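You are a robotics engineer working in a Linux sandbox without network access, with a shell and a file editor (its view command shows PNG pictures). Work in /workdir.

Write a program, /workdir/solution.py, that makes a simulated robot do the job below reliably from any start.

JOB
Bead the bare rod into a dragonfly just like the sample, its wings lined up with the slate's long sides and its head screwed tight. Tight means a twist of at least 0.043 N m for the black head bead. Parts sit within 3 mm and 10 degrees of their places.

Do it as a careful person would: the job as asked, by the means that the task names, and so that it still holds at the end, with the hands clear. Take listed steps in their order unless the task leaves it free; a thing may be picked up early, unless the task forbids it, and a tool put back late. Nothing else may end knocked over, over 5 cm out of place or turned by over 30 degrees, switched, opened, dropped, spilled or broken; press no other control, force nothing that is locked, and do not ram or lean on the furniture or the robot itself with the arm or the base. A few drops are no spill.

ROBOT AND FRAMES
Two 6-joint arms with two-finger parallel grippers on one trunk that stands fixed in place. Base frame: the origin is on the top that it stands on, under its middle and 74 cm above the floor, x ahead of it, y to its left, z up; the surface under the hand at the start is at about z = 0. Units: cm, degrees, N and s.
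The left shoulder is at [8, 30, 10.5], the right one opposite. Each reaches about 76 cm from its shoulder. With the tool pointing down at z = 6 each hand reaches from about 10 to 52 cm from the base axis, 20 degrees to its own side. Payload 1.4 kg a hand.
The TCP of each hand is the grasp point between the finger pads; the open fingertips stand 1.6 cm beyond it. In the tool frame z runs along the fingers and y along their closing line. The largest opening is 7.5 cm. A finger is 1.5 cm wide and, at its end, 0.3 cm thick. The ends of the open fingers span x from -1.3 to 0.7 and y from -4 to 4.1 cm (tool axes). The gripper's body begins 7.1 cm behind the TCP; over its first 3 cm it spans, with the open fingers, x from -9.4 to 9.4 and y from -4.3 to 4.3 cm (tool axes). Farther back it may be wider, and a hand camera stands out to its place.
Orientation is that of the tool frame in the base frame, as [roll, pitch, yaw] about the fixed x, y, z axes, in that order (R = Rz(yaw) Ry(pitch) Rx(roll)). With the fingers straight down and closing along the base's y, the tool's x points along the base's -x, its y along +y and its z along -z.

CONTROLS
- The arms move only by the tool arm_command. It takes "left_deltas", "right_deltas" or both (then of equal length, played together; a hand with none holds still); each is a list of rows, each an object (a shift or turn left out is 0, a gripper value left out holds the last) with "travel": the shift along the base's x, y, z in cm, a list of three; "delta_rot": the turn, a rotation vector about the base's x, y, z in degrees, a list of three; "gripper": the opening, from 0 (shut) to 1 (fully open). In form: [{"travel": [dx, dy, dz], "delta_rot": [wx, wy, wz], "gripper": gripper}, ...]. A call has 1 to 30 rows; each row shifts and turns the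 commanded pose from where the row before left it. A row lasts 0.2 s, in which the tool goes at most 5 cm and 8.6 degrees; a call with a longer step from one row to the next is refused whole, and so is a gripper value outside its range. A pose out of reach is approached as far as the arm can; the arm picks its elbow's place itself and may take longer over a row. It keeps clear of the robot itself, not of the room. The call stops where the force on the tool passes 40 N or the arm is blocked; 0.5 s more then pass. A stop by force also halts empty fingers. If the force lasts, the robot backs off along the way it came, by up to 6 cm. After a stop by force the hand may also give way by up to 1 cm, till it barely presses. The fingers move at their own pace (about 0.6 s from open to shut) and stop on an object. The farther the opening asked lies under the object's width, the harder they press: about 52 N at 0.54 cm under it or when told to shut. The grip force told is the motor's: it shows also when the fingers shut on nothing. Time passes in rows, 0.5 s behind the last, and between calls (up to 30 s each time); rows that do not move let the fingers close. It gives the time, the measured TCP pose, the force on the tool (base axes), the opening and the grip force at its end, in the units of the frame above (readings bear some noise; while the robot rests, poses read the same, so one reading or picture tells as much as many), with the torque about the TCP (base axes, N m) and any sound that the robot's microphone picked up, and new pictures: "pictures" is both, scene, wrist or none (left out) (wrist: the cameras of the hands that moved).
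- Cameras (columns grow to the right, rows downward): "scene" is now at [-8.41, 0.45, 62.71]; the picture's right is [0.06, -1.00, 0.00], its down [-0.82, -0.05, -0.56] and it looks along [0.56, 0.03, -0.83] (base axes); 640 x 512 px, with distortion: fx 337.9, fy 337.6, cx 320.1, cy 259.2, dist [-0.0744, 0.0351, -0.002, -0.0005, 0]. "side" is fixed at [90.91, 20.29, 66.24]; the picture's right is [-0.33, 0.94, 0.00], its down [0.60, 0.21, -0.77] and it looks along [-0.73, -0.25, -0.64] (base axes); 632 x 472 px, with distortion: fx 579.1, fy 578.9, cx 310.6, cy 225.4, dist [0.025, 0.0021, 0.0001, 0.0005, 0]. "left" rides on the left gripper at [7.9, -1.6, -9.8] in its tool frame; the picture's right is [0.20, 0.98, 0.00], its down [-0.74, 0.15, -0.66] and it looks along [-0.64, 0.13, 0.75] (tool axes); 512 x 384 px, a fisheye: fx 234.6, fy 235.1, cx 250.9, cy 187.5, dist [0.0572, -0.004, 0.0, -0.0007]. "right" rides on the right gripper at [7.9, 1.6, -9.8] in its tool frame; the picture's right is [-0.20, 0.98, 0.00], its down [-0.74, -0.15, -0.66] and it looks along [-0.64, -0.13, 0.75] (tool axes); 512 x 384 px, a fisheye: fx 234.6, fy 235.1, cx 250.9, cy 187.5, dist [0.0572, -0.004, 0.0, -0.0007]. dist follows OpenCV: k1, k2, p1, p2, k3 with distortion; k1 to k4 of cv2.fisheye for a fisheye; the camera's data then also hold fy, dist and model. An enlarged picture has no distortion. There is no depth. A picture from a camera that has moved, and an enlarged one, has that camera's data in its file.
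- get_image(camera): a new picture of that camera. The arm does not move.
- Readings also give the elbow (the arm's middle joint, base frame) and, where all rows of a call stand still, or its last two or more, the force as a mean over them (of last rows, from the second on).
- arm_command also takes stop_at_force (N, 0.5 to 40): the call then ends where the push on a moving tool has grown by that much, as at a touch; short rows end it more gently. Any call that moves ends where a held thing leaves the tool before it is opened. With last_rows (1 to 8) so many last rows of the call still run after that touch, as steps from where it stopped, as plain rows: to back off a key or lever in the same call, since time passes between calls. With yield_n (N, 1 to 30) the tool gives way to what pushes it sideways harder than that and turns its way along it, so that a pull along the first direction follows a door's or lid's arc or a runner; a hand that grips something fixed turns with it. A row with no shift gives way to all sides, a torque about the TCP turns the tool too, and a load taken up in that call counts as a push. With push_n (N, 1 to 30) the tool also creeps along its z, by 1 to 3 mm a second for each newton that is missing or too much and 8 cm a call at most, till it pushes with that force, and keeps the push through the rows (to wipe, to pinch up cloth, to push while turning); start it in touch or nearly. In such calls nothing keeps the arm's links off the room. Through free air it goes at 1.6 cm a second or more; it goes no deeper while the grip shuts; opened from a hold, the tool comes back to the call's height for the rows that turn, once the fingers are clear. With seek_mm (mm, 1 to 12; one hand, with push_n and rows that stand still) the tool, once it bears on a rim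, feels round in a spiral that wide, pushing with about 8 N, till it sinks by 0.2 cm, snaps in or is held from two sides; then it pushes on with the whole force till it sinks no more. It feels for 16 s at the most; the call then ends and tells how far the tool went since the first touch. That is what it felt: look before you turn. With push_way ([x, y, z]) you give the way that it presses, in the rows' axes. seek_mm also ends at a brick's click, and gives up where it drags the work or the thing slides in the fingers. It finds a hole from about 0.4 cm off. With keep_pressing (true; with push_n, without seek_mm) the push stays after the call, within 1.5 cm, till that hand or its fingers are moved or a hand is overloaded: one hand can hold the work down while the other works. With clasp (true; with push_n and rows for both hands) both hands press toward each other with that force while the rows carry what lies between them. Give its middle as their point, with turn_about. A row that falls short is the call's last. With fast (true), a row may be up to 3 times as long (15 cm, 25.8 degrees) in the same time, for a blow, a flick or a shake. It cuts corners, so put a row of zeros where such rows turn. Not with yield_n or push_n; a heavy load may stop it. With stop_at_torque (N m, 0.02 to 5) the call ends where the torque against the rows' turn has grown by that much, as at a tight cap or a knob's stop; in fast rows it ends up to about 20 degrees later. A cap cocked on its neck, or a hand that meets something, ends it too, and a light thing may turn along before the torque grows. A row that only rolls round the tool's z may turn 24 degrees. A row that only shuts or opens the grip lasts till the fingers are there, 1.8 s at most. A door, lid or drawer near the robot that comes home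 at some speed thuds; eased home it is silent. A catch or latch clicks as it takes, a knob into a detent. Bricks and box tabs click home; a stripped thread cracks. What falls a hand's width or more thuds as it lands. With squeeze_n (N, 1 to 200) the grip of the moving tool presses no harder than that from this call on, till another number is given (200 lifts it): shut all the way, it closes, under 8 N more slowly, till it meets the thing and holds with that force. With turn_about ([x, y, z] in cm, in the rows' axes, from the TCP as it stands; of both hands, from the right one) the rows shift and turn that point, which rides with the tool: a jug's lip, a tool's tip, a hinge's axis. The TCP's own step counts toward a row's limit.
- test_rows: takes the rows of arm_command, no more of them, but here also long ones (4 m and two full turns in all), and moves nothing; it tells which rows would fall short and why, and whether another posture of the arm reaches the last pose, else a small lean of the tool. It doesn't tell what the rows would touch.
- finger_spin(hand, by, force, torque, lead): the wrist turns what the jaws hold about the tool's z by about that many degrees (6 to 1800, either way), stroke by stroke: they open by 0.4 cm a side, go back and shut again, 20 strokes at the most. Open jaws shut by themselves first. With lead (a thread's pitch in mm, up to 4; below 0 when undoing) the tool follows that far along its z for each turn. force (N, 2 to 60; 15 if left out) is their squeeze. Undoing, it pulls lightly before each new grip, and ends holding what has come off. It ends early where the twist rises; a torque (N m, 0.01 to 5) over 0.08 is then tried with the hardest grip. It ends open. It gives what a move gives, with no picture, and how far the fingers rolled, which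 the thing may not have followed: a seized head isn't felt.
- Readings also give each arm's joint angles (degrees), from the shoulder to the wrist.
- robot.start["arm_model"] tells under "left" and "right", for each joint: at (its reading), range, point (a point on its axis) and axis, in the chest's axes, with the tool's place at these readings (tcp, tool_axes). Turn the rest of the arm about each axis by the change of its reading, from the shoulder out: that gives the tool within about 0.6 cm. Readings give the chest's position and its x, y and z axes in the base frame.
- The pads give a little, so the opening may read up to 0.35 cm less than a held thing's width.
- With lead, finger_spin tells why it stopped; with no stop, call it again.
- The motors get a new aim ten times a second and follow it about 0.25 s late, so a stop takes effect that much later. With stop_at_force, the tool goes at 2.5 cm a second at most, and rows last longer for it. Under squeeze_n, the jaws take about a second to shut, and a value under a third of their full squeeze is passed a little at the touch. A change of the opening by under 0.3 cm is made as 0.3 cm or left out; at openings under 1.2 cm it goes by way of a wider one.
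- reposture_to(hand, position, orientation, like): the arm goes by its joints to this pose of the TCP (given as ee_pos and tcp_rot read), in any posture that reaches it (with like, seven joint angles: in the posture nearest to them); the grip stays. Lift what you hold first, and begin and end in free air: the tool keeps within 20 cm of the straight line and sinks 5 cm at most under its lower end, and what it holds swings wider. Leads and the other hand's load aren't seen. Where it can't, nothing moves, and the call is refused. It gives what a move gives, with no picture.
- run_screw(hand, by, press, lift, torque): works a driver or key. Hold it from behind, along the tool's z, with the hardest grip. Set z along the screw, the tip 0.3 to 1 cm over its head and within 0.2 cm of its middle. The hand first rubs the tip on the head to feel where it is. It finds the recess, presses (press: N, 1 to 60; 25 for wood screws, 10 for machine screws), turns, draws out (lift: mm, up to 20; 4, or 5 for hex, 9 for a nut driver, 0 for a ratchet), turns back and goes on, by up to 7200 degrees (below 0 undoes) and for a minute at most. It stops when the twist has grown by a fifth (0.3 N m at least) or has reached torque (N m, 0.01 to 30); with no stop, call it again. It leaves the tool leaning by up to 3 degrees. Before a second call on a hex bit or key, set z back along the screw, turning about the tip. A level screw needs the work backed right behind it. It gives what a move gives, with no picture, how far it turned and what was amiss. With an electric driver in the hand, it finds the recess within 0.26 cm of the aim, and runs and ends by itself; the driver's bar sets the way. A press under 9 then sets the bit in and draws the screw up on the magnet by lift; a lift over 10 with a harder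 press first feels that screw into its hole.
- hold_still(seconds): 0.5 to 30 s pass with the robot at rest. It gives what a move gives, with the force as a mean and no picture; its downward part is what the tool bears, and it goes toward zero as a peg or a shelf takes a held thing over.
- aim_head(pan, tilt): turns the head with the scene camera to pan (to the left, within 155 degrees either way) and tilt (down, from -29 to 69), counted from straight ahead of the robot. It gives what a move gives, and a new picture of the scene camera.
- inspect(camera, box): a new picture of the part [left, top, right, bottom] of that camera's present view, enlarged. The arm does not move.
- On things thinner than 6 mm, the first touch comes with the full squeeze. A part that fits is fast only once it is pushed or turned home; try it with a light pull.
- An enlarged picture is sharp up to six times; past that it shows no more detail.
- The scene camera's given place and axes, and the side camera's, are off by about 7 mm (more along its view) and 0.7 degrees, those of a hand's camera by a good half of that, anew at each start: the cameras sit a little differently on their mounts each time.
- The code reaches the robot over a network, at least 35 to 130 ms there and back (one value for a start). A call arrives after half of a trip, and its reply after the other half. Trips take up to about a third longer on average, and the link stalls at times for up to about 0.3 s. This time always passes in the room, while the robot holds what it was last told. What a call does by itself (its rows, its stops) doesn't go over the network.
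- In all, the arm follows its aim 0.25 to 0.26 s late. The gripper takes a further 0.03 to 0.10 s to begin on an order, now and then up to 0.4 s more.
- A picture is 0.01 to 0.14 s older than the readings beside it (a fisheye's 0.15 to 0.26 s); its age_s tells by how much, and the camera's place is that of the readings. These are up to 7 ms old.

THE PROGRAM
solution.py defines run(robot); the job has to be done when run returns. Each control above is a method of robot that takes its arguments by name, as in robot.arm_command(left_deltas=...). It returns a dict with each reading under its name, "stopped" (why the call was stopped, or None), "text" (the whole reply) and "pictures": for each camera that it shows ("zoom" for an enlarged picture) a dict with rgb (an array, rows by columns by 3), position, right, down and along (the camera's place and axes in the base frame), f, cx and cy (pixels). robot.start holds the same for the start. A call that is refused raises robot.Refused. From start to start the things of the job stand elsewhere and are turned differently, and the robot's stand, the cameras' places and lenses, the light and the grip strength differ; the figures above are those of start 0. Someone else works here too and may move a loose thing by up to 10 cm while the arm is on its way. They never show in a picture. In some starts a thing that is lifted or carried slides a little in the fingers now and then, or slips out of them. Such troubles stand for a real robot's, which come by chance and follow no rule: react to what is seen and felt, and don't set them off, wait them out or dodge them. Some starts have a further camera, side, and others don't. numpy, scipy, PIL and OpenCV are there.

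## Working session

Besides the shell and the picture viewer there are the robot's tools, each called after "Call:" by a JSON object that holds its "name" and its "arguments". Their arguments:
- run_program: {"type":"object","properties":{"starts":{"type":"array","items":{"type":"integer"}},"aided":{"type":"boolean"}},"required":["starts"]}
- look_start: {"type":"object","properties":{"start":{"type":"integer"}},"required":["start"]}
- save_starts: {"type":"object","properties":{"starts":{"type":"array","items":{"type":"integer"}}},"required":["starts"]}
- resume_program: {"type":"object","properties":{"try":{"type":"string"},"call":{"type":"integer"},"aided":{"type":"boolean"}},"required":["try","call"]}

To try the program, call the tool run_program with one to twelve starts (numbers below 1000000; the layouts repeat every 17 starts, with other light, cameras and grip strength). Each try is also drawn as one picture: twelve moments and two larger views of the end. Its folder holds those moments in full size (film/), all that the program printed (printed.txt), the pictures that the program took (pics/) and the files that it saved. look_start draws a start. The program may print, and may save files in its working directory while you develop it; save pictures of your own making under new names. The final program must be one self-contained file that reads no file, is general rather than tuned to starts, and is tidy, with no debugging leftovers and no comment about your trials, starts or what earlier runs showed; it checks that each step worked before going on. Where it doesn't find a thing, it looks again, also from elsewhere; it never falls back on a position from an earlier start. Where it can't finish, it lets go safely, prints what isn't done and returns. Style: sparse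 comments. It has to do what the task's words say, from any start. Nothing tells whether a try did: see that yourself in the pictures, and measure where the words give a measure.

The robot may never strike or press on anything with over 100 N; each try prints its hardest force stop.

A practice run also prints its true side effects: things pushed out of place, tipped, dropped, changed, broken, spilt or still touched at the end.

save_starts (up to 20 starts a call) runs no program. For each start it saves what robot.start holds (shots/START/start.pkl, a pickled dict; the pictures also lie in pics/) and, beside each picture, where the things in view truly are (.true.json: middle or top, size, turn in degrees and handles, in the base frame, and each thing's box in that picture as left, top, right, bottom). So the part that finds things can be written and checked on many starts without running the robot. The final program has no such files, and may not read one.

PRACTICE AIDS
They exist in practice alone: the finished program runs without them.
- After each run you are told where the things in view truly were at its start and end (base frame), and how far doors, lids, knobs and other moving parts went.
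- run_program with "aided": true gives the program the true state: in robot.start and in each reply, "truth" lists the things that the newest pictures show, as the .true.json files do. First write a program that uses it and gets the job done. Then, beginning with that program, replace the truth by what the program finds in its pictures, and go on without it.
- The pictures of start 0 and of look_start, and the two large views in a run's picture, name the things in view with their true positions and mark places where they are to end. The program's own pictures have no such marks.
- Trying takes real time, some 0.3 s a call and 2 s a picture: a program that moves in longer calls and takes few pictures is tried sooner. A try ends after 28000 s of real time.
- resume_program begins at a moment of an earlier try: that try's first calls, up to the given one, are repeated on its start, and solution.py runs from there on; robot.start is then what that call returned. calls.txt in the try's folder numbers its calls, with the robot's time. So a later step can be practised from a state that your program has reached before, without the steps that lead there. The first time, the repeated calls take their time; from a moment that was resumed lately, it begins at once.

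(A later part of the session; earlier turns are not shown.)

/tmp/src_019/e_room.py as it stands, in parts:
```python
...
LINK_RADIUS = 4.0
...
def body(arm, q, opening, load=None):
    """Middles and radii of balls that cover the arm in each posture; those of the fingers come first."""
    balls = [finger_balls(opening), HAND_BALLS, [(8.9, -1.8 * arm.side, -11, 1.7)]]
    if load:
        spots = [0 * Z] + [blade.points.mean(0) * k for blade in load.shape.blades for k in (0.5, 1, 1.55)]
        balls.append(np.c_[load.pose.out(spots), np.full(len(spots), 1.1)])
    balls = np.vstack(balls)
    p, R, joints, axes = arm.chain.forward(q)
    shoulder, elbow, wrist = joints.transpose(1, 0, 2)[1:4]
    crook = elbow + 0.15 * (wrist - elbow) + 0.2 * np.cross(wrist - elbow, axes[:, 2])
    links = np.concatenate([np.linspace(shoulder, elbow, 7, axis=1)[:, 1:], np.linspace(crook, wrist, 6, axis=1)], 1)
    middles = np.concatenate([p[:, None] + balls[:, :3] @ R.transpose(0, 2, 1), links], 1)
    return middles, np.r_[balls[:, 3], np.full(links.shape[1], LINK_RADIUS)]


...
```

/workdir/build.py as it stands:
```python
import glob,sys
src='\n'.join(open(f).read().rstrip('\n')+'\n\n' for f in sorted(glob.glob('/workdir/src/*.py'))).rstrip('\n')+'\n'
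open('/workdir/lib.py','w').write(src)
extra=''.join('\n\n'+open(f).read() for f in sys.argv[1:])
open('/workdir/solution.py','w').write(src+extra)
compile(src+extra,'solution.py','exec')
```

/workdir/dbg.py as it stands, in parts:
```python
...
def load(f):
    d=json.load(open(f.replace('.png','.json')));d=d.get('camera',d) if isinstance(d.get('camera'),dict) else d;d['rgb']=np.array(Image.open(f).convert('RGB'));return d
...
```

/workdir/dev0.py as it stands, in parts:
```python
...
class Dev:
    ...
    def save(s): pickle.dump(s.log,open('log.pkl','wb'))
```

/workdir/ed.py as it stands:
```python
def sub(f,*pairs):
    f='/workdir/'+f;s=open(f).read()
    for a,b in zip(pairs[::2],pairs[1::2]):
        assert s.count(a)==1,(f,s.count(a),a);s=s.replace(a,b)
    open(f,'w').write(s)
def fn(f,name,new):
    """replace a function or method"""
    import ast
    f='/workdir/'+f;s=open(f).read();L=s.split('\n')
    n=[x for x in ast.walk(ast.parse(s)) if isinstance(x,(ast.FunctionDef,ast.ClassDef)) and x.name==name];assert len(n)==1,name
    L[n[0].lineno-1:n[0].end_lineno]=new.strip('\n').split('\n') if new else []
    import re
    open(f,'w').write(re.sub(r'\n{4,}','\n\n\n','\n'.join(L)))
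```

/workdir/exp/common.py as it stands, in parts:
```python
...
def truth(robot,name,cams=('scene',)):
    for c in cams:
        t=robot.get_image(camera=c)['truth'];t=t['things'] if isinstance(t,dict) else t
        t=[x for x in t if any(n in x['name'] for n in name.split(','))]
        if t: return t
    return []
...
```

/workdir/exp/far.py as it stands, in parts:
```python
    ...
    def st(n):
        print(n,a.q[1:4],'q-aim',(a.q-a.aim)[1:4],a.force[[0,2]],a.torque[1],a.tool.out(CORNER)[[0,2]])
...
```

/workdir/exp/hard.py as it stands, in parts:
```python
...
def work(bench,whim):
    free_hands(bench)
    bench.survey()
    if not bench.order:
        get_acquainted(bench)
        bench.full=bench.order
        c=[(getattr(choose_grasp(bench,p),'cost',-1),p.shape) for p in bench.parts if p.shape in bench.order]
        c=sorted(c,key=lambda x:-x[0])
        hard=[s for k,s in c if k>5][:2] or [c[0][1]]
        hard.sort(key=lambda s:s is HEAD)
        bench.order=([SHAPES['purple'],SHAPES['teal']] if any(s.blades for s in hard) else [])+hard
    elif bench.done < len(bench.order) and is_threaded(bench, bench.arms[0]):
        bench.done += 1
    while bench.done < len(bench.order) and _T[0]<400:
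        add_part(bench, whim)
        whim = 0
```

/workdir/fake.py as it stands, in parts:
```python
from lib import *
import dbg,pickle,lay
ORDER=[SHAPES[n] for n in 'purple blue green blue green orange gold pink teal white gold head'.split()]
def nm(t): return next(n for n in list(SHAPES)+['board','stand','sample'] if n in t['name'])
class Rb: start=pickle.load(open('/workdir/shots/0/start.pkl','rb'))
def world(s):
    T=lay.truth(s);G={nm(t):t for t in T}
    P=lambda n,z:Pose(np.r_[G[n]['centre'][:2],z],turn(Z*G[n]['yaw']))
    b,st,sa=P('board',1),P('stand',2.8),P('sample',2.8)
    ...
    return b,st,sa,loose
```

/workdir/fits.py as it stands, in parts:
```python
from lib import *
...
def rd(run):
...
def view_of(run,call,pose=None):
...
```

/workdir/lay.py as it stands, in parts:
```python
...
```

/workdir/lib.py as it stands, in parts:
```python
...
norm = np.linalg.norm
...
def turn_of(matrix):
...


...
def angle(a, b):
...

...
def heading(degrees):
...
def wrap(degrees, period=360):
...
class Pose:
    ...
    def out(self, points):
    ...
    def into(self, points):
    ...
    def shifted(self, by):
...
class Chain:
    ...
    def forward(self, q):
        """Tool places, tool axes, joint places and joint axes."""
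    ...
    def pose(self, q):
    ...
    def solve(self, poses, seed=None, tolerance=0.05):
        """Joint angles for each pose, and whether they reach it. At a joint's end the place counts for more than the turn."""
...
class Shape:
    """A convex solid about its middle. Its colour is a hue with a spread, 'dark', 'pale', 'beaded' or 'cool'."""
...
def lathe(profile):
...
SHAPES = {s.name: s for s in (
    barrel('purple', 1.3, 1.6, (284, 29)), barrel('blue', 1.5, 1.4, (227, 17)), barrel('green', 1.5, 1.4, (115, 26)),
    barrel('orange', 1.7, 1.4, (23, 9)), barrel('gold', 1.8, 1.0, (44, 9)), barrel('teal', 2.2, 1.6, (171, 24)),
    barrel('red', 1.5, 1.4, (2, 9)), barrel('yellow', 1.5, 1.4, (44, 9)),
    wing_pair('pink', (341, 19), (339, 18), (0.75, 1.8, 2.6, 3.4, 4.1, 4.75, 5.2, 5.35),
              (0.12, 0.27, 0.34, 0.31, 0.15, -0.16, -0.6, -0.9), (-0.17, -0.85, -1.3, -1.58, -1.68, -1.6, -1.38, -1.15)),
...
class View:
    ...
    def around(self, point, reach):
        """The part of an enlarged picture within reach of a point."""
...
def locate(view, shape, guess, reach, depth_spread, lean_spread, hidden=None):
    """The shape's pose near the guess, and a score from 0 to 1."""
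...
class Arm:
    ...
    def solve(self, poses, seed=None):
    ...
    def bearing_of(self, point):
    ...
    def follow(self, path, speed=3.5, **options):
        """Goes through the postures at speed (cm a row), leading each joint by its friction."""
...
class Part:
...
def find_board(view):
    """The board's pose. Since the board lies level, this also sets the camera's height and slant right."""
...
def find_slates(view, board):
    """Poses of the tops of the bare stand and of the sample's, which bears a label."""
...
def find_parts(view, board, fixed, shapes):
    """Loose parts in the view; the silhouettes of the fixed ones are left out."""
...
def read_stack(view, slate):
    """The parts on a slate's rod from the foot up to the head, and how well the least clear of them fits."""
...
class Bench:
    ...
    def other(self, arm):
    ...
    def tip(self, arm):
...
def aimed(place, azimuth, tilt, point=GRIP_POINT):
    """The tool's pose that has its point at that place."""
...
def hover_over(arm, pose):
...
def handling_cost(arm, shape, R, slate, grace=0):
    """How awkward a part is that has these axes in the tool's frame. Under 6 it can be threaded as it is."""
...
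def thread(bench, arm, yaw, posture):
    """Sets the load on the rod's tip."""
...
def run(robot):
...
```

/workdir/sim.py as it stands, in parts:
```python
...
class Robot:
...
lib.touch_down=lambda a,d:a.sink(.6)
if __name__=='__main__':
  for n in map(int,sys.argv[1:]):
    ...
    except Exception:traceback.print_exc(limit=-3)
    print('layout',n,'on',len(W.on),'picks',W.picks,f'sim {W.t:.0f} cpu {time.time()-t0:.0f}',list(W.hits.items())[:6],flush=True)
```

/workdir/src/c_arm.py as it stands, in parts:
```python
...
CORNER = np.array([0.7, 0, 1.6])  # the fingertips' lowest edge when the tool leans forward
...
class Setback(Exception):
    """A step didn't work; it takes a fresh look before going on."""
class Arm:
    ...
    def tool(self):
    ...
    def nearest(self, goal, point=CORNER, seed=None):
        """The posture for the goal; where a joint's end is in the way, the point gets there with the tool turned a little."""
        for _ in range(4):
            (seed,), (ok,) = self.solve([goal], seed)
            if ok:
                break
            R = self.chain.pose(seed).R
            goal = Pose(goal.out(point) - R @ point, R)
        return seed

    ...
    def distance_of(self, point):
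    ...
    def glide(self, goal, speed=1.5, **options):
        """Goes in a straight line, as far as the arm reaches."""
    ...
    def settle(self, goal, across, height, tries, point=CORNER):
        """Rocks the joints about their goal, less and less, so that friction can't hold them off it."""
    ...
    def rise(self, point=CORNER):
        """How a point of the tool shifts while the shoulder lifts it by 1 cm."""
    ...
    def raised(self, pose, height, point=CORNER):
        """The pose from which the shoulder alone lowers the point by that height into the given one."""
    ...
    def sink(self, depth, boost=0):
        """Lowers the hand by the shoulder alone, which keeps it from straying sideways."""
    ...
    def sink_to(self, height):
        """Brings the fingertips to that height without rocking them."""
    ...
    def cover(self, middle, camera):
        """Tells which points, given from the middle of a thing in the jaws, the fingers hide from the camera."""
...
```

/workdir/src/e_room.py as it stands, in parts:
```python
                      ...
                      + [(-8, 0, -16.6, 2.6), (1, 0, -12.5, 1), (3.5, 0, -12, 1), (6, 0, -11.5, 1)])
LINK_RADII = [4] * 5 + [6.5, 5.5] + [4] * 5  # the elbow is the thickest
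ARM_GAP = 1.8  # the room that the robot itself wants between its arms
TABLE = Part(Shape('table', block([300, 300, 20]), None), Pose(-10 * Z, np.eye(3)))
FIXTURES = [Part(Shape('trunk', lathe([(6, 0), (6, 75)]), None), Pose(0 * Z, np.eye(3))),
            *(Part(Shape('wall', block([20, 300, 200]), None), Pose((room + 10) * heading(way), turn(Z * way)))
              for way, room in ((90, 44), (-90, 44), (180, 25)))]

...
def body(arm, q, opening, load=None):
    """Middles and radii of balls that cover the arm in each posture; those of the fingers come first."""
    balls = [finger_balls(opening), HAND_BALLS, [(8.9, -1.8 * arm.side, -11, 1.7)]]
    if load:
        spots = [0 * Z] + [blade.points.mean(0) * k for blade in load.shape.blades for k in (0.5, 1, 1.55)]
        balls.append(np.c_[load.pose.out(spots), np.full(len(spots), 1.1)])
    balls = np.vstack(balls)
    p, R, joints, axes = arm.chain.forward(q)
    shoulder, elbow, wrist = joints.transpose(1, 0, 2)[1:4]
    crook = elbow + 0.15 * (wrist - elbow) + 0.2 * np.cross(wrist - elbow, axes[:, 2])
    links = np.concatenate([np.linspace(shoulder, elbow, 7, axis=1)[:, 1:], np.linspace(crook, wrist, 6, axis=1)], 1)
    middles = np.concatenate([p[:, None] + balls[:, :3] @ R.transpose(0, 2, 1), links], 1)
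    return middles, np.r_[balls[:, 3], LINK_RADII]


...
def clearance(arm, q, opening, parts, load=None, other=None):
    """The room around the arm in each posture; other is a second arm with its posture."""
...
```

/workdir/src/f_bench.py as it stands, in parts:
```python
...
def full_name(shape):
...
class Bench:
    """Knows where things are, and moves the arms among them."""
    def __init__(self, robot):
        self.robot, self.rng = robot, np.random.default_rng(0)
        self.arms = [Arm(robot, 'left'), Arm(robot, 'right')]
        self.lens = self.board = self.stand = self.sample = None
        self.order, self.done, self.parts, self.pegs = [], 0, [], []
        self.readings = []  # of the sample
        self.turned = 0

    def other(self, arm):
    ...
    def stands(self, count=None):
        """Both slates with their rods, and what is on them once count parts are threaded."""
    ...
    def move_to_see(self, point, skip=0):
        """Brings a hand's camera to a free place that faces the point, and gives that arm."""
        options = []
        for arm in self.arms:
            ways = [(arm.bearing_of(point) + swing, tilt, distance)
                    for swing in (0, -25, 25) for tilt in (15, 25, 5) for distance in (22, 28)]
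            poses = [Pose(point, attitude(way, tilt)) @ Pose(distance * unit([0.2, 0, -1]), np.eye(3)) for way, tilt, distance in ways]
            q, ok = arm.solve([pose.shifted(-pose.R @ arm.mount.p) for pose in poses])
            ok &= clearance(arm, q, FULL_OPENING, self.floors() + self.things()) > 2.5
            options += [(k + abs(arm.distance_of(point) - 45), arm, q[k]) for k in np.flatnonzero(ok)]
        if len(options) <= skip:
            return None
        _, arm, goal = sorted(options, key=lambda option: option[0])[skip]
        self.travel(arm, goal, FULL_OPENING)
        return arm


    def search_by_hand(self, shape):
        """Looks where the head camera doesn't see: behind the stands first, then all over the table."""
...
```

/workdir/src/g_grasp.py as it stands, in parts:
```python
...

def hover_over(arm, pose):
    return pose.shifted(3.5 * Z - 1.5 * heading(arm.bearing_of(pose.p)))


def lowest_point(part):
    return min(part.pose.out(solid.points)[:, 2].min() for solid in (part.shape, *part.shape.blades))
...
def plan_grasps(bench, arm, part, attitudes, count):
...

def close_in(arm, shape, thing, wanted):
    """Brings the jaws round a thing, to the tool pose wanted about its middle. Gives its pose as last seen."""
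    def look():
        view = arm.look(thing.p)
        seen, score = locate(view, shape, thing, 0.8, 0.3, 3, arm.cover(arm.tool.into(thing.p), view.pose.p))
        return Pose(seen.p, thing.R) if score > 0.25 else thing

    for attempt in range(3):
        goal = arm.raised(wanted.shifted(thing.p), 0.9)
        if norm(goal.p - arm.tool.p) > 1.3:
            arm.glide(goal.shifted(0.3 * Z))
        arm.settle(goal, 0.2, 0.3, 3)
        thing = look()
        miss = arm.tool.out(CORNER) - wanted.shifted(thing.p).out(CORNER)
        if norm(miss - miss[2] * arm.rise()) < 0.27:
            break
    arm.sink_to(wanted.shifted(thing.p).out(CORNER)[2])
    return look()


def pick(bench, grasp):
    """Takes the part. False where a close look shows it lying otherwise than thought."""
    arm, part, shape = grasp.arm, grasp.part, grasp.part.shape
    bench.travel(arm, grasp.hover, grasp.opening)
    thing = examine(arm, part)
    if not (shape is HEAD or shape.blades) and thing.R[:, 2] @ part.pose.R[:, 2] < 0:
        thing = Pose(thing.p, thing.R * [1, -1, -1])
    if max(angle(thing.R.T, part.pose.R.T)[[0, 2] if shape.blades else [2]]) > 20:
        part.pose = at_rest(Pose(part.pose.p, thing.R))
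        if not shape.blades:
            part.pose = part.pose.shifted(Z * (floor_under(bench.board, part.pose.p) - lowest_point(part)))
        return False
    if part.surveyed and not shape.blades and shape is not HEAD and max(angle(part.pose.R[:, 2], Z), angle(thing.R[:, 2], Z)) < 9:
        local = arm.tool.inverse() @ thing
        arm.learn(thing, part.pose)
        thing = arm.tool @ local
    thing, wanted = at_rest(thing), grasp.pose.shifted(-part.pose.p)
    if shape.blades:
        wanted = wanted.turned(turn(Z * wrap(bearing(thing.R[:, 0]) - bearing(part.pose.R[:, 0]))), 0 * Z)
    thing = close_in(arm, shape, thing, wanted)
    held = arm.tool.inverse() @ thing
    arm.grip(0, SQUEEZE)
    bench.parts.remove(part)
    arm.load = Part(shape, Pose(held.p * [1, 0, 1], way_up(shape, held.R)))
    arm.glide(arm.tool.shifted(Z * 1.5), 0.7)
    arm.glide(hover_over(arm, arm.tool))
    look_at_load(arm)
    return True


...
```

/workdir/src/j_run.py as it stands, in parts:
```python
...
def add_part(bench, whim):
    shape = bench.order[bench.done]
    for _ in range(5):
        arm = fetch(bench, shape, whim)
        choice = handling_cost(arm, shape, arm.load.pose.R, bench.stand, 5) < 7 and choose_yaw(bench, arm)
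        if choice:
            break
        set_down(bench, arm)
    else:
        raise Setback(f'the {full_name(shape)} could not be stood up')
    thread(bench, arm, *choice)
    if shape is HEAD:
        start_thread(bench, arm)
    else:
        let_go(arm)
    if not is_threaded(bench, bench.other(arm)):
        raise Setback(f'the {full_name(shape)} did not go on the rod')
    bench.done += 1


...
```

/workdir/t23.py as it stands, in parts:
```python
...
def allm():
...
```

```bash
cd /workdir && python - <<'E'
from ed import *
fn('src/g_grasp.py','close_in','''
def close_in(arm, shape, thing, wanted):
    """Brings the jaws round a thing, to the tool pose wanted about its middle. Gives its pose as last seen."""
    def look():
        view = arm.look(thing.p)
        seen, score = locate(view, shape, thing, 0.8, 0.3, 3, arm.cover(arm.tool.into(thing.p), view.pose.p))
        place = seen.p if score > 0.25 else thing.p
        return Pose(place, thing.R), arm.tool.out(CORNER) - wanted.out(CORNER) - place

    height = np.interp(arm.distance_of(thing.p), [55, 65], [0.9, 1.5])  # a stretched arm is less steady
    for attempt in range(8):
        goal = arm.raised(wanted.shifted(thing.p), height)
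        if norm(goal.p - arm.tool.p) > 1.3:
            arm.glide(goal.shifted(0.3 * Z))
        arm.settle(goal, 0.22 * height, height - 0.55, 2)
        thing, miss = look()
        if norm(miss - miss[2] * arm.rise()) < 0.27 + 0.03 * attempt:
            arm.sink_to(wanted.shifted(thing.p).out(CORNER)[2])
            thing, miss = look()
            if norm((miss @ arm.tool.R) * [1, 0.5, 1]) < 0.36 + 0.04 * attempt:
                return thing
            arm.sink(-height)
    raise Setback(f'the fingers could not be brought round the {full_name(shape)}')
''')
sub('src/g_grasp.py','arm.glide(arm.tool.shifted(Z * 1.5), 0.7)','arm.glide(arm.raised(arm.tool, 1.5) if arm.distance_of(thing.p) > 58 else arm.tool.shifted(1.5 * Z), 0.7)')
sub('src/c_arm.py','''        for _ in range(4):
            depth = self.tool.out(CORNER)[2] - height
            if abs(depth) < 0.12:
                break''','''        for attempt in range(6):
            depth = self.tool.out(CORNER)[2] - height
            if abs(depth) < 0.12 + 0.02 * attempt or boost > 0.4:
                break''')
sub('src/j_run.py','''    thread(bench, arm, *choice)
''','''    bench.tried = bench.done
    thread(bench, arm, *choice)
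''','elif bench.done < len(bench.order) and is_threaded','elif bench.tried == bench.done and is_threaded')
sub('src/f_bench.py','        self.turned = 0\n','        self.tried = None  # the place in the order of the last part that was brought to the rod\n        self.turned = 0\n','''        return arm


    def search''','''        return arm

    def search''')
sub('exp/hard.py','elif bench.done < len(bench.order) and is_threaded','elif bench.tried == bench.done and is_threaded')
E
python build.py; cat > t28.py <<'E'
"""survey check on all mosaics: python t28.py k n"""
from t23 import *
import sys,re
def more():
    for f in sorted(glob.glob('/workdir/runs/0[2-9]*/dbg/raw19.pkl')):
        n,s=re.findall(r'runs/(\d+)_start(\d+)',f)[0]
        if int(n)>20 and s not in seen: seen.add(s);yield f'{n}_{s}',view_of(f'{n}_{s}',19),lay.truth(int(s)%17)
seen=set()
import itertools
k,n=map(int,sys.argv[1:3])
for i,(s,v,T) in enumerate(itertools.chain(allm(),more())):
    if i%n!=k:continue
    G={fake.nm(t):t for t in T};b=find_board(v);st,sa=find_slates(v,b);off=(st.p-G['stand']['centre'])*[1,1,0]
    o,f=read_stack(v,sa)
    B=Bench(fake.Rb);B.stand,B.sample,B.order=st,sa,fake.ORDER
    P=find_parts(v,b,B.stands(),SHAPES.values());out=[];used=set()
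    for t in T:
        if fake.nm(t) in SHAPES:
            c=[p for p in P if p.shape.name==fake.nm(t) and norm((p.pose.p-off-t['centre'])[:2])<1.3]
            if not c:out.append(f'MISS {fake.nm(t)}{t["centre"][:2]}');continue
            used.add(id(c[0]));a=angle(c[0].pose.R[:,2],Z)
            if c[0].score<.7 or abs(wrap(a-t['tilt'],360 if fake.nm(t)=='head' else 180))>15:out.append(f'{fake.nm(t)} s{c[0].score:.2f} t{a:.0f}/{t["tilt"]}')
    out+=[f'EXTRA {p.shape.name}{p.pose.p[:2].round()}s{p.score:.2f}' for p in P if id(p) not in used and (p.shape.name in G)]
    print(s,o==fake.ORDER,round(f,2),out,flush=True)
E
export OMP_NUM_THREADS=1; (python t28.py 0 2 > /tmp/s1.txt 2>&1 &); python t28.py 1 2 > /tmp/s2.txt 2>&1; sleep 15; cat /tmp/s1.txt /tmp/s2.txt
```

```text
19 True 0.68 []
22 True 0.59 ['MISS blue[41.4, -20.6]']
24 True 0.69 []
27 True 0.7 []
30 True 0.69 []
32 True 0.7 []
19_0 True 0.67 []
19_8 True 0.68 []
021_10 True 0.69 []
021_13 True 0.7 []
021_15 True 0.68 []
021_2 True 0.68 []
021_7 True 0.7 []
21 True 0.68 []
23 True 0.69 []
26 True 0.72 []
28 True 0.66 []
31 True 0.7 []
33 True 0.67 []
19_5 True 0.6 ['blue s0.35 t0/0']
19_12 True 0.69 []
021_11 True 0.67 []
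021_14 True 0.71 []
021_16 True 0.65 []
021_5 True 0.6 ['MISS blue[41.4, -20.6]', 'EXTRA blue[ 42. -21.]s0.36']
021_9 True 0.66 []
```

```bash
cd /workdir && python - <<'E'
from ed import *
sub('sim.py',"if __name__","""_mg=lib.measure_gap
def mg(b,a):
    o=b.other(a);t=b.tip(a);W.__dict__.setdefault('ang',{})[b.done]=f"{a.name[0]}{angle((t-(a.tool@a.mount).p)*[1,1,0],(t-(o.tool@o.mount).p)*[1,1,0]):.0f}";return _mg(b,a)
lib.measure_gap=mg
if __name__""","list(W.hits.items())[:6],","list(W.hits.items())[:6],*W.ang.values(),")
E
export OMP_NUM_THREADS=1; (python sim.py 0 1 3 4 5 7 8 9 > /tmp/s1.txt 2>&1 &); python sim.py 2 10 11 12 13 14 15 16 > /tmp/s2.txt 2>&1; sleep 5; cat /tmp/s1.txt /tmp/s2.txt
```

```text
layout 0 on 12 picks 13 sim 763 cpu 37 [(348, (-0.2, 'trunk'))] l50 l48 l48 l47 r37 l47 r37 l60 r37 l62 l48 r47
layout 1 on 12 picks 12 sim 788 cpu 41 [] l48 r38 l47 r38 r37 r37 l48 l63 r37 r62 l47 r47
layout 3 on 12 picks 14 sim 774 cpu 36 [] l50 l47 r37 l48 r37 l47 l48 l62 r37 l62 l48 r47
layout 4 on 12 picks 12 sim 752 cpu 40 [] l47 r48 l48 l49 r47 l48 l47 l62 r48 r62 r48 r47
layout 5 on 12 picks 12 sim 760 cpu 55 [] l47 l47 r48 r48 l47 r48 l47 r67 l47 r62 r48 r47
layout 7 on 12 picks 13 sim 762 cpu 54 [] l49 l48 r37 l48 r37 l47 l47 l56 r37 l62 r37 l48
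layout 8 on 12 picks 13 sim 765 cpu 47 [] l49 l47 l48 r37 r37 l47 r37 l67 l48 l62 l48 r47
layout 9 on 12 picks 14 sim 824 cpu 47 [] l49 r37 r37 l48 r37 l47 l48 l62 l41 l62 r37 r47
layout 2 on 12 picks 14 sim 862 cpu 42 [] l49 r37 l48 r37 r37 r37 l48 l62 r37 l62 r37 r47
layout 10 on 12 picks 16 sim 853 cpu 33 [] l49 r37 l48 l47 l48 l48 r37 l60 r37 l62 l47 l47
Setback: the left arm has no free way.
layout 11 on 12 picks 15 sim 783 cpu 40 [] l47 l48 r48 l47 l48 l47 r48 l69 r48 r62 l47 r47
layout 12 on 12 picks 12 sim 743 cpu 43 [] l46 r37 l48 l49 r37 l47 r37 l62 r37 r62 r37 r47
layout 13 on 12 picks 14 sim 811 cpu 53 [] r38 l48 l48 r37 l47 l48 r38 l62 r38 l62 l48 r47
layout 14 on 12 picks 14 sim 825 cpu 48 [] l49 r37 l48 l49 l48 l46 r37 l62 r37 l62 l48 r47
layout 15 on 12 picks 15 sim 811 cpu 55 [] l47 r37 l48 l47 r37 l48 l47 l62 l48 l62 l48 r47
layout 16 on 12 picks 13 sim 778 cpu 46 [] r37 r38 r37 l47 r38 l47 r43 l62 r37 l62 l47 r47
```

```bash
cd /workdir && cat > t26.py <<'E'
import sim
from sim import *
W=sim.W=Robot(int(sys.argv[1]))
sd=lib.set_down
def s(b,a):
    print('set_down',a.name,a.load.shape.name,a.load.pose.R[:,2].round(2),a.tool.p,handling_cost(a,a.load.shape,a.load.pose.R,b.stand,5));sd(b,a)
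lib.set_down=s
pk=lib.pick
def p(b,g):
    if g.cost>3:print('pick',g.part.shape.name,g.arm.name,round(g.cost,1),g.part.pose.p,angle(g.pose.R[:,2],-Z),'elbow',g.arm.chain.forward(g.hover)[2][0,2])
    return pk(b,g)
lib.pick=p
lib.run(W)
E
export OMP_NUM_THREADS=1; (python t26.py 3 > /tmp/s1.txt &) ; python t26.py 9; sleep 3; cat /tmp/s1.txt
```

```text
pick pink left 8.4 [23.5 23.   1.2] 22.000000000283645 elbow [-5.78 35.11 32.35]
set_down left pink [-0.36  0.   -0.93] [21.78 23.64  7.73] 8.098222747374129
pick teal left 7.6 [30.4 -9.2  1.1] 0.00011459665254114654 elbow [16.17 10.18 27.41]
pick white left 9.4 [20.5 16.   3.5] 12.000000000539105 elbow [ 0.79 34.77 35.3 ]
set_down left white [-0.2   0.   -0.98] [19.32 17.04 10.01] 7.159624001854677
pick pink left 11.2 [21.7 20.9  1.7] 12.000000000539105 elbow [-1.86 34.26 34.53]
set_down left pink [-0.17  0.13 -0.98] [20.31 21.68  8.15] 7.9164989963500245
pick white left 9.4 [20.5 16.   3.5] 12.000000000539105 elbow [ 0.79 34.77 35.3 ]
set_down left white [-0.2   0.01 -0.98] [19.39 17.08 10.01] 7.176406046724372
```

```bash
cd /workdir && cat > exp/wall.py <<'E'
def run(robot):
    np.set_printoptions(precision=2,suppress=True,linewidth=200)
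    a=Arm(robot,'left');last=[None];f=robot.arm_command
    class R:
        def arm_command(s,**k):last[0]=f(**k);return last[0]
    a.robot=R()
    for j0,j2 in((70,110),(45,116),(25,110)):
        def q(y):return np.array([j0,-np.degrees(np.arcsin(((y-30)/np.sin(np.radians(j0))+2)/26.4)),j2,45,90,0])
        a.follow([q(33)])
        for y in np.arange(35.5,41 if j0>30 else 39,.5):
            try:a.follow([q(y)])
            except Setback:pass
            t=[l for l in last[0]['text'].split('\n') if 'leant' in l]
            if t or last[0]['stopped'] or y-last[0]['left_elbow'][1]>.9:break
        print(j0,y,last[0]['left_elbow'],t,bool(last[0]['stopped']))
        a.follow([q(33)])
E
python build.py exp/wall.py; python - <<'E'
from fake import *
a=Arm(Rb,'left')
for az in(-20,0,10,25):
  for t in(28,35):
    q,ok=a.solve([aimed(np.array([20.5,16,2.9]),az,t),hover_over(a,aimed(np.array([20.5,16,2.9]),az,t))]);print(az,t,q[1].round(),a.chain.forward(q)[2][:,2,1])
E
```

```text
-20 28 [ 51. -36. 141.  50. 104.  28.] [38.71 40.41]
-20 35 [ 56. -43. 146.  47. 109.  30.] [41.35 43.08]
0 28 [ 55. -31. 138.  55. 113.  51.] [37.5  39.38]
0 35 [ 62. -34. 142.  54. 120.  57.] [39.26 41.27]
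10 28 [ 56. -27. 136.  59. 115.  63.] [36.5  38.45]
10 35 [ 63. -29. 139.  59. 123.  70.] [37.56 39.66]
25 28 [ 57. -22. 133.  65. 118.  81.] [34.69 36.71]
25 35 [ 64. -21. 134.  67. 125.  89.] [34.63 36.82]
```

Call:
{"name": "run_program", "arguments": {"starts": [14,3,12], "aided": true}}

```text
start 14: the program ran to its end; ended at 52 s after 24 calls; force stops 0; side effects: none; picture: runs/026_start14/film.png
truly, at the start (base frame, cm): slate rod stand middle [37.5, 5.5, 9.5], turned 0.0 degrees; purple bead middle [33.9, 13.3, 1.8], turned -33.0 degrees; blue bead middle [31.9, 23.0, 0.7], turned 138.0 degrees; green bead middle [15.6, -9.8, 0.7], turned 128.0 degrees; blue bead middle [12.0, 9.8, 1.7], turned -131.0 degrees; green bead middle [67.8, 4.1, 1.7], turned -59.0 degrees; orange bead middle [36.7, 18.9, 1.7], turned -121.0 degrees; gold spacer bead middle [19.6, 6.4, 1.5], turned -44.0 degrees; pink wing pair middle [18.0, 21.4, 1.7], turned 21.0 degrees; large teal bead middle [12.0, 5.9, 1.8], turned 102.0 degrees; white wing pair middle [20.5, 16.0, 3.5], turned 0.0 degrees; gold spacer bead middle [64.4, 8.8, 1.5], turned 40.0 degrees; black head bead middle [35.0, -1.0, 2.0], turned 87.0 degrees; sample dragonfly middle [54.0, 15.5, 10.2], turned 0.0 degrees; cream bead board middle [37.5, 6.5, 1.5], turned 0.0 degrees; yellow bead middle [54.0, 4.0, 1.7], turned 0.0 degrees
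truly, at the end (base frame, cm): slate rod stand middle [37.5, 5.5, 9.5], turned 0.0 degrees; purple bead middle [33.9, 13.3, 1.8], turned -33.0 degrees; blue bead middle [31.9, 23.0, 0.7], turned 138.0 degrees; green bead middle [15.6, -9.8, 0.7], turned 128.0 degrees; blue bead middle [12.0, 9.8, 1.7], turned -131.0 degrees; green bead middle [67.8, 4.1, 1.7], turned -59.0 degrees; orange bead middle [36.7, 18.9, 1.7], turned -121.0 degrees; gold spacer bead middle [19.6, 6.4, 1.5], turned -44.0 degrees; pink wing pair middle [18.0, 21.4, 1.7], turned 21.0 degrees; large teal bead middle [12.0, 5.9, 1.8], turned 102.0 degrees; white wing pair middle [20.5, 16.0, 3.5], turned 0.0 degrees; gold spacer bead middle [64.4, 8.8, 1.5], turned 40.0 degrees; black head bead middle [35.0, -1.0, 2.0], turned 87.0 degrees; cream bead board middle [37.5, 6.5, 1.5], turned 0.0 degrees; sample dragonfly middle [54.0, 15.5, 10.2], turned 0.0 degrees; red bead middle [22.0, -1.5, 1.7], turned 0.0 degrees
70 39.5 [2.5, 39.6, 33.9] ['the left forearm leant on something, up to 7 N'] False
45 38.0 [-1.7, 37.59, 33.59] ['the left forearm leant on something, up to 28 N'] False
25 36.5 [-7.9, 36.5, 30.41] ['the left forearm leant on something, up to 12 N'] False

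start 3: the program ran to its end; ended at 56 s after 27 calls; force stops 0; side effects: none; picture: runs/026_start3/film.png
truly, at the start (base frame, cm): slate rod stand middle [37.5, 5.5, 9.5], turned 0.0 degrees; purple bead middle [43.7, 18.4, 1.8], turned -24.0 degrees; blue bead middle [42.7, 14.4, 1.7], turned 86.0 degrees; green bead middle [33.4, -11.2, 0.7], turned 27.0 degrees; blue bead middle [13.0, -0.4, 1.7], turned -92.0 degrees; green bead middle [51.0, -2.8, 1.7], turned -74.0 degrees; orange bead middle [26.2, 9.2, 1.7], turned -17.0 degrees; gold spacer bead middle [33.8, 17.3, 1.5], turned 12.0 degrees; pink wing pair middle [21.7, 20.9, 1.7], turned -165.0 degrees; large teal bead middle [28.6, -12.3, 0.8], turned 150.0 degrees; white wing pair middle [20.5, 16.0, 3.5], turned 0.0 degrees; gold spacer bead middle [65.4, 3.2, 1.5], turned -44.0 degrees; black head bead middle [41.4, -4.2, 2.0], turned -11.0 degrees; sample dragonfly middle [54.0, 15.5, 10.2], turned 0.0 degrees; cream bead board middle [37.5, 6.5, 1.5], turned 0.0 degrees; yellow bead middle [54.0, 4.0, 1.7], turned 0.0 degrees
truly, at the end (base frame, cm): slate rod stand middle [37.5, 5.5, 9.5], turned 0.0 degrees; purple bead middle [43.7, 18.4, 1.8], turned -24.0 degrees; blue bead middle [42.7, 14.4, 1.7], turned 86.0 degrees; green bead middle [33.4, -11.2, 0.7], turned 27.0 degrees; blue bead middle [13.0, -0.4, 1.7], turned -92.0 degrees; green bead middle [51.0, -2.8, 1.7], turned -74.0 degrees; orange bead middle [26.2, 9.2, 1.7], turned -17.0 degrees; gold spacer bead middle [33.8, 17.3, 1.5], turned 12.0 degrees; pink wing pair middle [21.7, 20.9, 1.7], turned -165.0 degrees; large teal bead middle [28.6, -12.3, 0.8], turned 150.0 degrees; white wing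 pair middle [20.5, 16.0, 3.5], turned 0.0 degrees; gold spacer bead middle [65.4, 3.2, 1.5], turned -44.0 degrees; black head bead middle [41.4, -4.2, 2.0], turned -11.0 degrees; cream bead board middle [37.5, 6.5, 1.5], turned 0.0 degrees; sample dragonfly middle [54.0, 15.5, 10.2], turned 0.0 degrees; red bead middle [22.0, -1.5, 1.7], turned 0.0 degrees
70 40.0 [2.39, 39.8, 33.8] ['the left forearm leant on something, up to 17 N'] False
45 38.5 [-2.3, 38.3, 33.11] ['the left forearm leant on something, up to 27 N'] False
25 37.0 [-9.1, 36.97, 29.2] ['the left forearm leant on something, up to 6 N'] False

start 12: the program ran to its end; ended at 68 s after 33 calls; force stops 0; side effects: none; picture: runs/026_start12/film.png
truly, at the start (base frame, cm): slate rod stand middle [39.9, 5.3, 9.5], turned 0.0 degrees; purple bead middle [46.9, 12.4, 1.8], turned -116.0 degrees; blue bead middle [36.4, 17.5, 1.7], turned -91.0 degrees; green bead middle [16.3, -5.1, 1.7], turned 14.0 degrees; blue bead middle [25.2, -8.0, 1.7], turned 63.0 degrees; green bead middle [53.6, -7.7, 1.7], turned -25.0 degrees; orange bead middle [31.1, 7.8, 1.7], turned 161.0 degrees; gold spacer bead middle [17.8, 1.5, 1.5], turned 118.0 degrees; pink wing pair middle [22.9, 10.3, 2.4], turned 0.0 degrees; large teal bead middle [37.0, -7.3, 1.8], turned -108.0 degrees; white wing pair middle [22.9, 15.8, 3.5], turned 0.0 degrees; gold spacer bead middle [57.8, -2.0, 1.5], turned -132.0 degrees; black head bead middle [41.9, -2.7, 2.0], turned 0.0 degrees; sample dragonfly middle [56.4, 15.2, 10.2], turned 0.0 degrees; cream bead board middle [39.9, 6.3, 1.5], turned 0.0 degrees; yellow bead middle [56.4, 3.7, 1.7], turned 0.0 degrees
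truly, at the end (base frame, cm): slate rod stand middle [39.9, 5.3, 9.5], turned 0.0 degrees; purple bead middle [46.9, 12.4, 1.8], turned -116.0 degrees; blue bead middle [36.4, 17.5, 1.7], turned -91.0 degrees; green bead middle [16.3, -5.1, 1.7], turned 14.0 degrees; blue bead middle [25.2, -8.0, 1.7], turned 63.0 degrees; green bead middle [53.6, -7.7, 1.7], turned -25.0 degrees; orange bead middle [31.1, 7.8, 1.7], turned 161.0 degrees; gold spacer bead middle [17.8, 1.5, 1.5], turned 118.0 degrees; pink wing pair middle [22.9, 10.3, 2.4], turned 0.0 degrees; large teal bead middle [37.0, -7.3, 1.8], turned -108.0 degrees; white wing pair middle [22.9, 15.8, 3.5], turned 0.0 degrees; gold spacer bead middle [57.8, -2.0, 1.5], turned -132.0 degrees; black head bead middle [41.9, -2.7, 2.0], turned 0.0 degrees; cream bead board middle [39.9, 6.3, 1.5], turned 0.0 degrees; sample dragonfly middle [56.4, 15.2, 10.2], turned 0.0 degrees; red bead middle [24.4, -1.7, 1.7], turned 0.0 degrees
70 40.5 [2.19, 40.49, 33.4] ['the left forearm leant on something, up to 12 N'] False
45 39.5 [-3.39, 39.29, 32.09] ['the left forearm leant on something, up to 5 N'] False
25 38.5 [-12.18, 38.72, 24.89] [] False
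```

```bash
cd /workdir && python - <<'E'
from ed import *
sub('src/e_room.py','LINK_RADII = [4] * 5 + [6.5, 5.5] + [4] * 5  # the elbow is the thickest','LINK_RADIUS = 3.8','LINK_RADII]','np.full(links.shape[1], LINK_RADIUS)]',
'((90, 44), (-90, 44), (180, 25))','((90, 45.3), (-90, 45.3), (180, 25))',
"""    links = np.concatenate([np.linspace(shoulder, elbow, 7, axis=1)[:, 1:], np.linspace(crook, wrist, 6, axis=1)], 1)""",
"""    links = np.concatenate([np.linspace(shoulder, elbow, 7, axis=1)[:, 1:-1], np.linspace(crook, wrist, 6, axis=1),
                            np.linspace(elbow - 5.2 * axes[:, 2], elbow + 5.2 * axes[:, 2], 3, axis=1)], 1)""")
fn('src/g_grasp.py','hover_over','''
def hover_over(arm, pose):
    outward = np.interp(arm.distance_of(pose.p), [22, 40], [1.5, -1.5])
    return pose.shifted(3.5 * Z + outward * heading(arm.bearing_of(pose.p)))
''')
sub('src/g_grasp.py','''    arm.glide(arm.raised(arm.tool, 1.5) if arm.distance_of(thing.p) > 58 else arm.tool.shifted(1.5 * Z), 0.7)
    arm.glide(hover_over(arm, arm.tool))''','''    above = hover_over(arm, arm.tool)
    arm.glide(arm.raised(arm.tool, 1.5) if arm.distance_of(thing.p) > 58 else arm.tool.shifted(1.5 * Z), 0.7)
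    arm.glide(above)''')
E
python build.py; export OMP_NUM_THREADS=1; python t10.py 0 1 3 5 9 12 14 15; python - <<'E'
from fake import *
B=Bench(Rb);B.board,B.stand,B.sample,B.parts=world(3);B.order=ORDER
p=[p for p in B.parts if p.shape.name=='white'][0];B.parts=[x for x in B.parts if x.shape.name!='pink']
print(B.arms[0].chain.low,B.arms[0].chain.high)
for a in B.arms:
  for az in(0,10,170):
    for t in(28,35,40):
      P=aimed(p.pose.p-.6*Z,az,t);q,ok=a.solve([P,hover_over(a,P)]);print(a.name,az,t,q[1].round(),ok,clearance(a,q,3.2,FIXTURES),[round(g.cost,1) for g in plan_grasps(B,a,p,[P.R],9)])
E
```

```text
0: pu0l bl0l gr2l bl1r gr1r or1l go0l pi3l te2r wh4l go1r he0r 6s
1: pu0l bl2r gr2r bl3r gr0r or1l go1l pi3l te0r wh3l go0l he0r 6s
3: pu0l bl0l gr0r bl2r gr0r or1l go0l pi9l([21.7 20.9] az55 t28 sl0 w3.2) te0r wh4l go0l he0r 6s
5: pu6l([ 35.7 -14.5] az-34 t47 sl0 w3.0) bl0r gr1r bl0l gr0l or0r go0r pi3r te1l wh1r go2l he1l 7s
9: pu0l bl0l gr0r bl3r gr0r or0l go1l pi6l([23.5 23. ] az11 t28 sl0 w3.2) te8l([30.4 -9.2] az-57 t-0 sl0 w3.0) wh4l go1r he0r 6s
12: pu1l bl0l gr2l bl1r gr0r or1l go1l pi2l te0r wh3l go0r he0r 6s
14: pu0l bl0l gr2l bl2r gr2l or0l go1l pi7l([18.  21.4] az67 t44 sl0 w2.3) te2r wh4l go0l he1r 6s
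15: pu0l bl0l gr1r bl1r gr1r or0l go11l([36.6 21.9] az-76 t44 sl0 w3.5) pi28l([18.8 21.3] az25 t12 sl0 w3.2) te2l wh4l go1l he0r 6s
[-145.  -85.   22.  -85.    5. -115.] [170. 115. 172.  85. 175. 115.]
left 0 28 [ 53. -23. 135.  51. 112.  50.] [ True  True] [0.94 1.62] [np.float64(12.5), np.float64(11.0)]
left 0 35 [ 59. -27. 138.  49. 119.  54.] [ True  True] [-0.35  0.32] []
left 0 40 [ 63. -29. 141.  47. 125.  57.] [ True  True] [-0.98 -0.4 ] []
left 10 28 [ 54. -20. 132.  55. 115.  61.] [ True  True] [2.03 2.64] [np.float64(6.3), np.float64(4.8)]
left 10 35 [ 60. -22. 135.  54. 123.  66.] [ True  True] [1.48 1.99] [np.float64(8.6), np.float64(7.1)]
left 10 40 [ 65. -23. 137.  54. 128.  71.] [ True  True] [1.5  1.84] [np.float64(8.7), np.float64(7.2)]
left 170 28 [  52.    0.  116.   80.   86. -115.] [False False] [5.2 5.2] []
left 170 35 [  49.    5.  112.   84.   84. -115.] [False False] [5.2 5.2] []
left 170 40 [  48.    7.  110.   85.   82. -115.] [False False] [5.2 5.2] []
right 0 28 [ 78.  42.  58.  73. 117.  76.] [ True  True] [0.16 1.19] [np.float64(26.4), np.float64(24.9)]
right 0 35 [ 80.  40.  62.  71. 124.  78.] [ True  True] [0.03 1.25] [np.float64(28.0), np.float64(26.5)]
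right 0 40 [ 82.  40.  65.  69. 130.  80.] [ True  True] [-0.07  0.39] [np.float64(23.2), np.float64(21.7)]
right 10 28 [ 77.  38.  65.  65. 116.  65.] [ True  True] [1.15 2.33] [np.float64(16.6), np.float64(15.1)]
right 10 35 [ 80.  35.  71.  60. 123.  66.] [ True  True] [1.5 1.4] [np.float64(15.6), np.float64(14.1)]
right 10 40 [ 82.  34.  75.  56. 128.  67.] [ True  True] [0.71 0.43] [np.float64(17.6), np.float64(16.1)]
right 170 28 [  67.   47.   50.   85.   63. -102.] [False False] [2.16 2.75] []
right 170 35 [  65.   47.   51.   85.   56. -104.] [False False] [3.11 3.56] []
right 170 40 [  63.   47.   51.   85.   52. -106.] [False False] [3.77 4.12] []
```

```bash
cd /workdir && python - <<'E'
from ed import *
sub('src/e_room.py',"FIXTURES = [Part(Shape('trunk', lathe([(6, 0), (6, 75)]), None), Pose(0 * Z, np.eye(3))),","FIXTURES = [*(Part(Shape('trunk', lathe([(r, 0), (r, top)]), None), Pose(0 * Z, np.eye(3))) for r, top in ((5.5, 9), (3.6, 75))),")
E
cat > exp/trunk.py <<'E'
def run(robot):
    np.set_printoptions(precision=2,suppress=True,linewidth=200)
    a=Arm(robot,'right')
    for base in ([0,40,62,71,124,78],[0,10,110,40,90,0]):
      for j0 in range(78,104,2):
        q=np.array(base,float);q[0]=j0;q1=q.copy();q1[0]=60
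        p,R,_,_=a.nominal.forward(np.vstack([np.linspace(a.q,q1,6),np.linspace(q1,q,4)[1:]]))
        rows=[{'travel':x.tolist(),'delta_rot':y.tolist()} for x,y in zip(np.diff(p,axis=0),turn_of(R[1:]@R[:-1].transpose(0,2,1)))]
        t=robot.test_rows(right_deltas=rows)['text']
        if 'short' in t or 'itself' in t or j0==78:print(j0,clearance(a,q,7.5,FIXTURES[:2]),t[:200])
        if 'itself' in t or 'trunk' in t:break
E
python build.py exp/trunk.py;export OMP_NUM_THREADS=1; python t10.py 0 3 9 14 15; rm -f v/m.png; python - <<'E'
from fits import *
from PIL import Image
M=Image.new('RGB',(1200,450))
for i,(r,p) in enumerate((('21_15',(18.8,21.3,1.2)),('21_14',(18,21.4,1.7)),('21_9',(23.5,23,1.2)))):
    v=view_of(r,19).around(np.array(p),8);M.paste(Image.fromarray((v.rgb*255).astype(np.uint8)).resize((400,400)),(400*i,0));print([ (t['centre'],t['tilt'],t['size']) for t in v.truth or [] if 'pink' in t['name']])
M.save('v/m.png')
import lay
for s in(15,14,9,3):print([t for t in lay.truth(s) if 'pink' in t['name']])
E
```

```text
0: pu0l bl0l gr2l bl1r gr1r or1l go0l pi3l te2r wh4l go1r he0r 7s
3: pu0l bl0l gr0r bl2r gr0r or1l go0l pi6r([21.7 20.9] az-48 t35 sl0 w3.2) te0r wh4l go0l he0r 6s
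9: pu0l bl0l gr0r bl2r gr0r or0l go1l pi6l([23.5 23. ] az11 t28 sl0 w3.2) te8l([30.4 -9.2] az-57 t-0 sl0 w3.0) wh4l go1r he0r 6s
14: pu0l bl0l gr2l bl2r gr2l or0l go1l pi7l([18.  21.4] az67 t44 sl0 w2.3) te2r wh4l go0l he1r 6s
15: pu0l bl0l gr1r bl1r gr1r or0l go11l([36.6 21.9] az-76 t44 sl0 w3.5) pi24r([18.8 21.3] az-65 t40 sl0 w3.2) te2l wh4l go1l he0r 5sTraceback (most recent call last):
  File "<stdin>", line 5, in <module>
AttributeError: 'View' object has no attribute 'truth'
```

Call:
{"name": "run_program", "arguments": {"starts": [15], "aided": true}}

```text
start 15: the program ran to its end; ended at 3 s after 26 calls; force stops 0; side effects: none; picture: runs/027_start15/film.png
truly, at the start (base frame, cm): slate rod stand middle [37.5, 5.5, 9.5], turned 0.0 degrees; purple bead middle [45.9, 8.8, 1.8], turned -9.0 degrees; blue bead middle [41.3, 19.7, 1.7], turned 14.0 degrees; green bead middle [18.5, -1.2, 1.7], turned -66.0 degrees; blue bead middle [26.6, -9.7, 0.7], turned 91.0 degrees; green bead middle [56.6, -9.4, 0.7], turned 75.0 degrees; orange bead middle [42.3, 14.7, 1.7], turned 94.0 degrees; gold spacer bead middle [36.6, 21.9, 0.8], turned 179.0 degrees; pink wing pair middle [18.8, 21.3, 1.2], turned -179.0 degrees; large teal bead middle [15.0, -6.8, 1.8], turned 138.0 degrees; white wing pair middle [20.5, 16.0, 3.5], turned 0.0 degrees; gold spacer bead middle [66.3, 4.6, 1.5], turned 175.0 degrees; black head bead middle [34.5, -14.9, 1.0], turned -68.0 degrees; sample dragonfly middle [54.0, 15.5, 10.2], turned 0.0 degrees; cream bead board middle [37.5, 6.5, 1.5], turned 0.0 degrees; yellow bead middle [54.0, 4.0, 1.7], turned 0.0 degrees
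truly, at the end (base frame, cm): slate rod stand middle [37.5, 5.5, 9.5], turned 0.0 degrees; purple bead middle [45.9, 8.8, 1.8], turned -9.0 degrees; blue bead middle [41.3, 19.7, 1.7], turned 14.0 degrees; green bead middle [18.5, -1.2, 1.7], turned -66.0 degrees; blue bead middle [26.6, -9.7, 0.7], turned 91.0 degrees; green bead middle [56.6, -9.4, 0.7], turned 75.0 degrees; orange bead middle [42.3, 14.7, 1.7], turned 94.0 degrees; gold spacer bead middle [36.6, 21.9, 0.8], turned 179.0 degrees; pink wing pair middle [18.8, 21.3, 1.2], turned -179.0 degrees; large teal bead middle [15.0, -6.8, 1.8], turned 138.0 degrees; white wing pair middle [20.5, 16.0, 3.5], turned 0.0 degrees; gold spacer bead middle [66.3, 4.6, 1.5], turned 175.0 degrees; black head bead middle [34.5, -14.9, 1.0], turned -68.0 degrees; sample dragonfly middle [54.0, 15.5, 10.2], turned 0.0 degrees; cream bead board middle [37.5, 6.5, 1.5], turned 0.0 degrees; yellow bead middle [54.0, 4.0, 1.7], turned 0.0 degrees
78 [4.05] every row is in reach
78 [2.69] every row is in reach
90 [-1.8] right hand would fall short: row 8 (row 8: the arm would meet the robot's body; short by 1.4 cm and 2.0 degrees; no clear posture reaches the last pose from here; it does with the tool turned by [-21.
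92 [-2.41] right hand would fall short: row 8 (row 8: the arm would meet the robot's body; short by 2.8 cm and 5.0 degrees; no clear posture reaches the last pose from here; it does with the tool turned by [-22.
94 [-3.48] right hand would fall short: row 8 (row 8: the arm would meet the robot's body; short by 4.0 cm and 7.0 degrees; no clear posture reaches the last pose from here; it does with the tool turned by [-23.
96 [-4.55] right hand would fall short: row 8 (row 8: the arm would meet the robot's body; short by 5.3 cm and 9.0 degrees; no clear posture reaches the last pose from here; it does with the tool turned by [-23.
98 [-5.62] right hand would fall short: row 8 (row 8: the arm would meet the robot's body; short by 6.3 cm and 10.0 degrees; no clear posture reaches the last pose from here; it does with the tool turned by [-24
100 [-6.67] right hand would fall short: row 8 (row 8: the arm would meet the robot's body; short by 7.4 cm and 13.0 degrees; no clear posture reaches the last pose from here)
102 [-6.98] right hand would fall short: row 8 (row 8: the arm would meet the robot's body; short by 8.6 cm and 14.0 degrees; no clear posture reaches the last pose from here)
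```

View /workdir/v/m.png

```text
The path /workdir/v/m.png does not exist. Please provide a valid path.
```

```bash
cd /workdir && python build.py; rm -f v/m.png; python - <<'E'
from fits import *
from PIL import Image
M=Image.new('RGB',(1200,400))
for i,(r,p) in enumerate((('21_15',(18.8,20.3,1.2)),('21_14',(18,20.4,1.7)),('21_9',(23.5,21,1.2)))):
    v=view_of(r,19).around(np.array(p),8);M.paste(Image.fromarray((v.rgb*255).astype(np.uint8)).resize((400,400)),(400*i,0))
M.save('v/m.png')
import lay
for s in(15,14,9,3):print([(t['centre'],t['yaw'],t['tilt']) for t in lay.truth(s) if 'pink' in t['name']])
E
grep -h -o "pink\[[^]]*\]t[0-9]*s[0-9.]*" runs/021_start{15,14,9}/log.txt | uniq; grep -h "choose_grasp  pink" runs/021_start{15,14,9}/log.txt
```

```text
[([18.8, 21.3, 1.2], -179.0, 0)]
[([18.0, 21.4, 1.7], 21.0, 7)]
[([23.5, 23.0, 1.2], 179.0, 0)]
[([21.7, 20.9, 1.7], -165.0, 7)]
pink[18.3 21.1  2.8]t0s1.3
pink[18.  21.1  2.9]t0s1.3
pink[18.  21.1  2.8]t0s1.3
pink[18.  21.2  2.8]t0s1.3
pink[22.2 23.8  1.8]t0s1.3
31#28 choose_grasp  pink[18.32 21.11  2.76]z[0. 0. 1.]x2s1.26 -> G(9.1 l pink az-8 t12 sl0 w3.2) 
33#28 choose_grasp  pink[17.97 21.12  2.85]z[-0. -0.  1.]x19s1.26 -> G(5.8 l pink az29 t47 sl0 w3.2) 
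30#27 choose_grasp  pink[22.17 23.77  1.82]z[0. 0. 1.]x-2s1.33 -> G(1.9 l pink az-12 t28 sl0 w3.2) 
```

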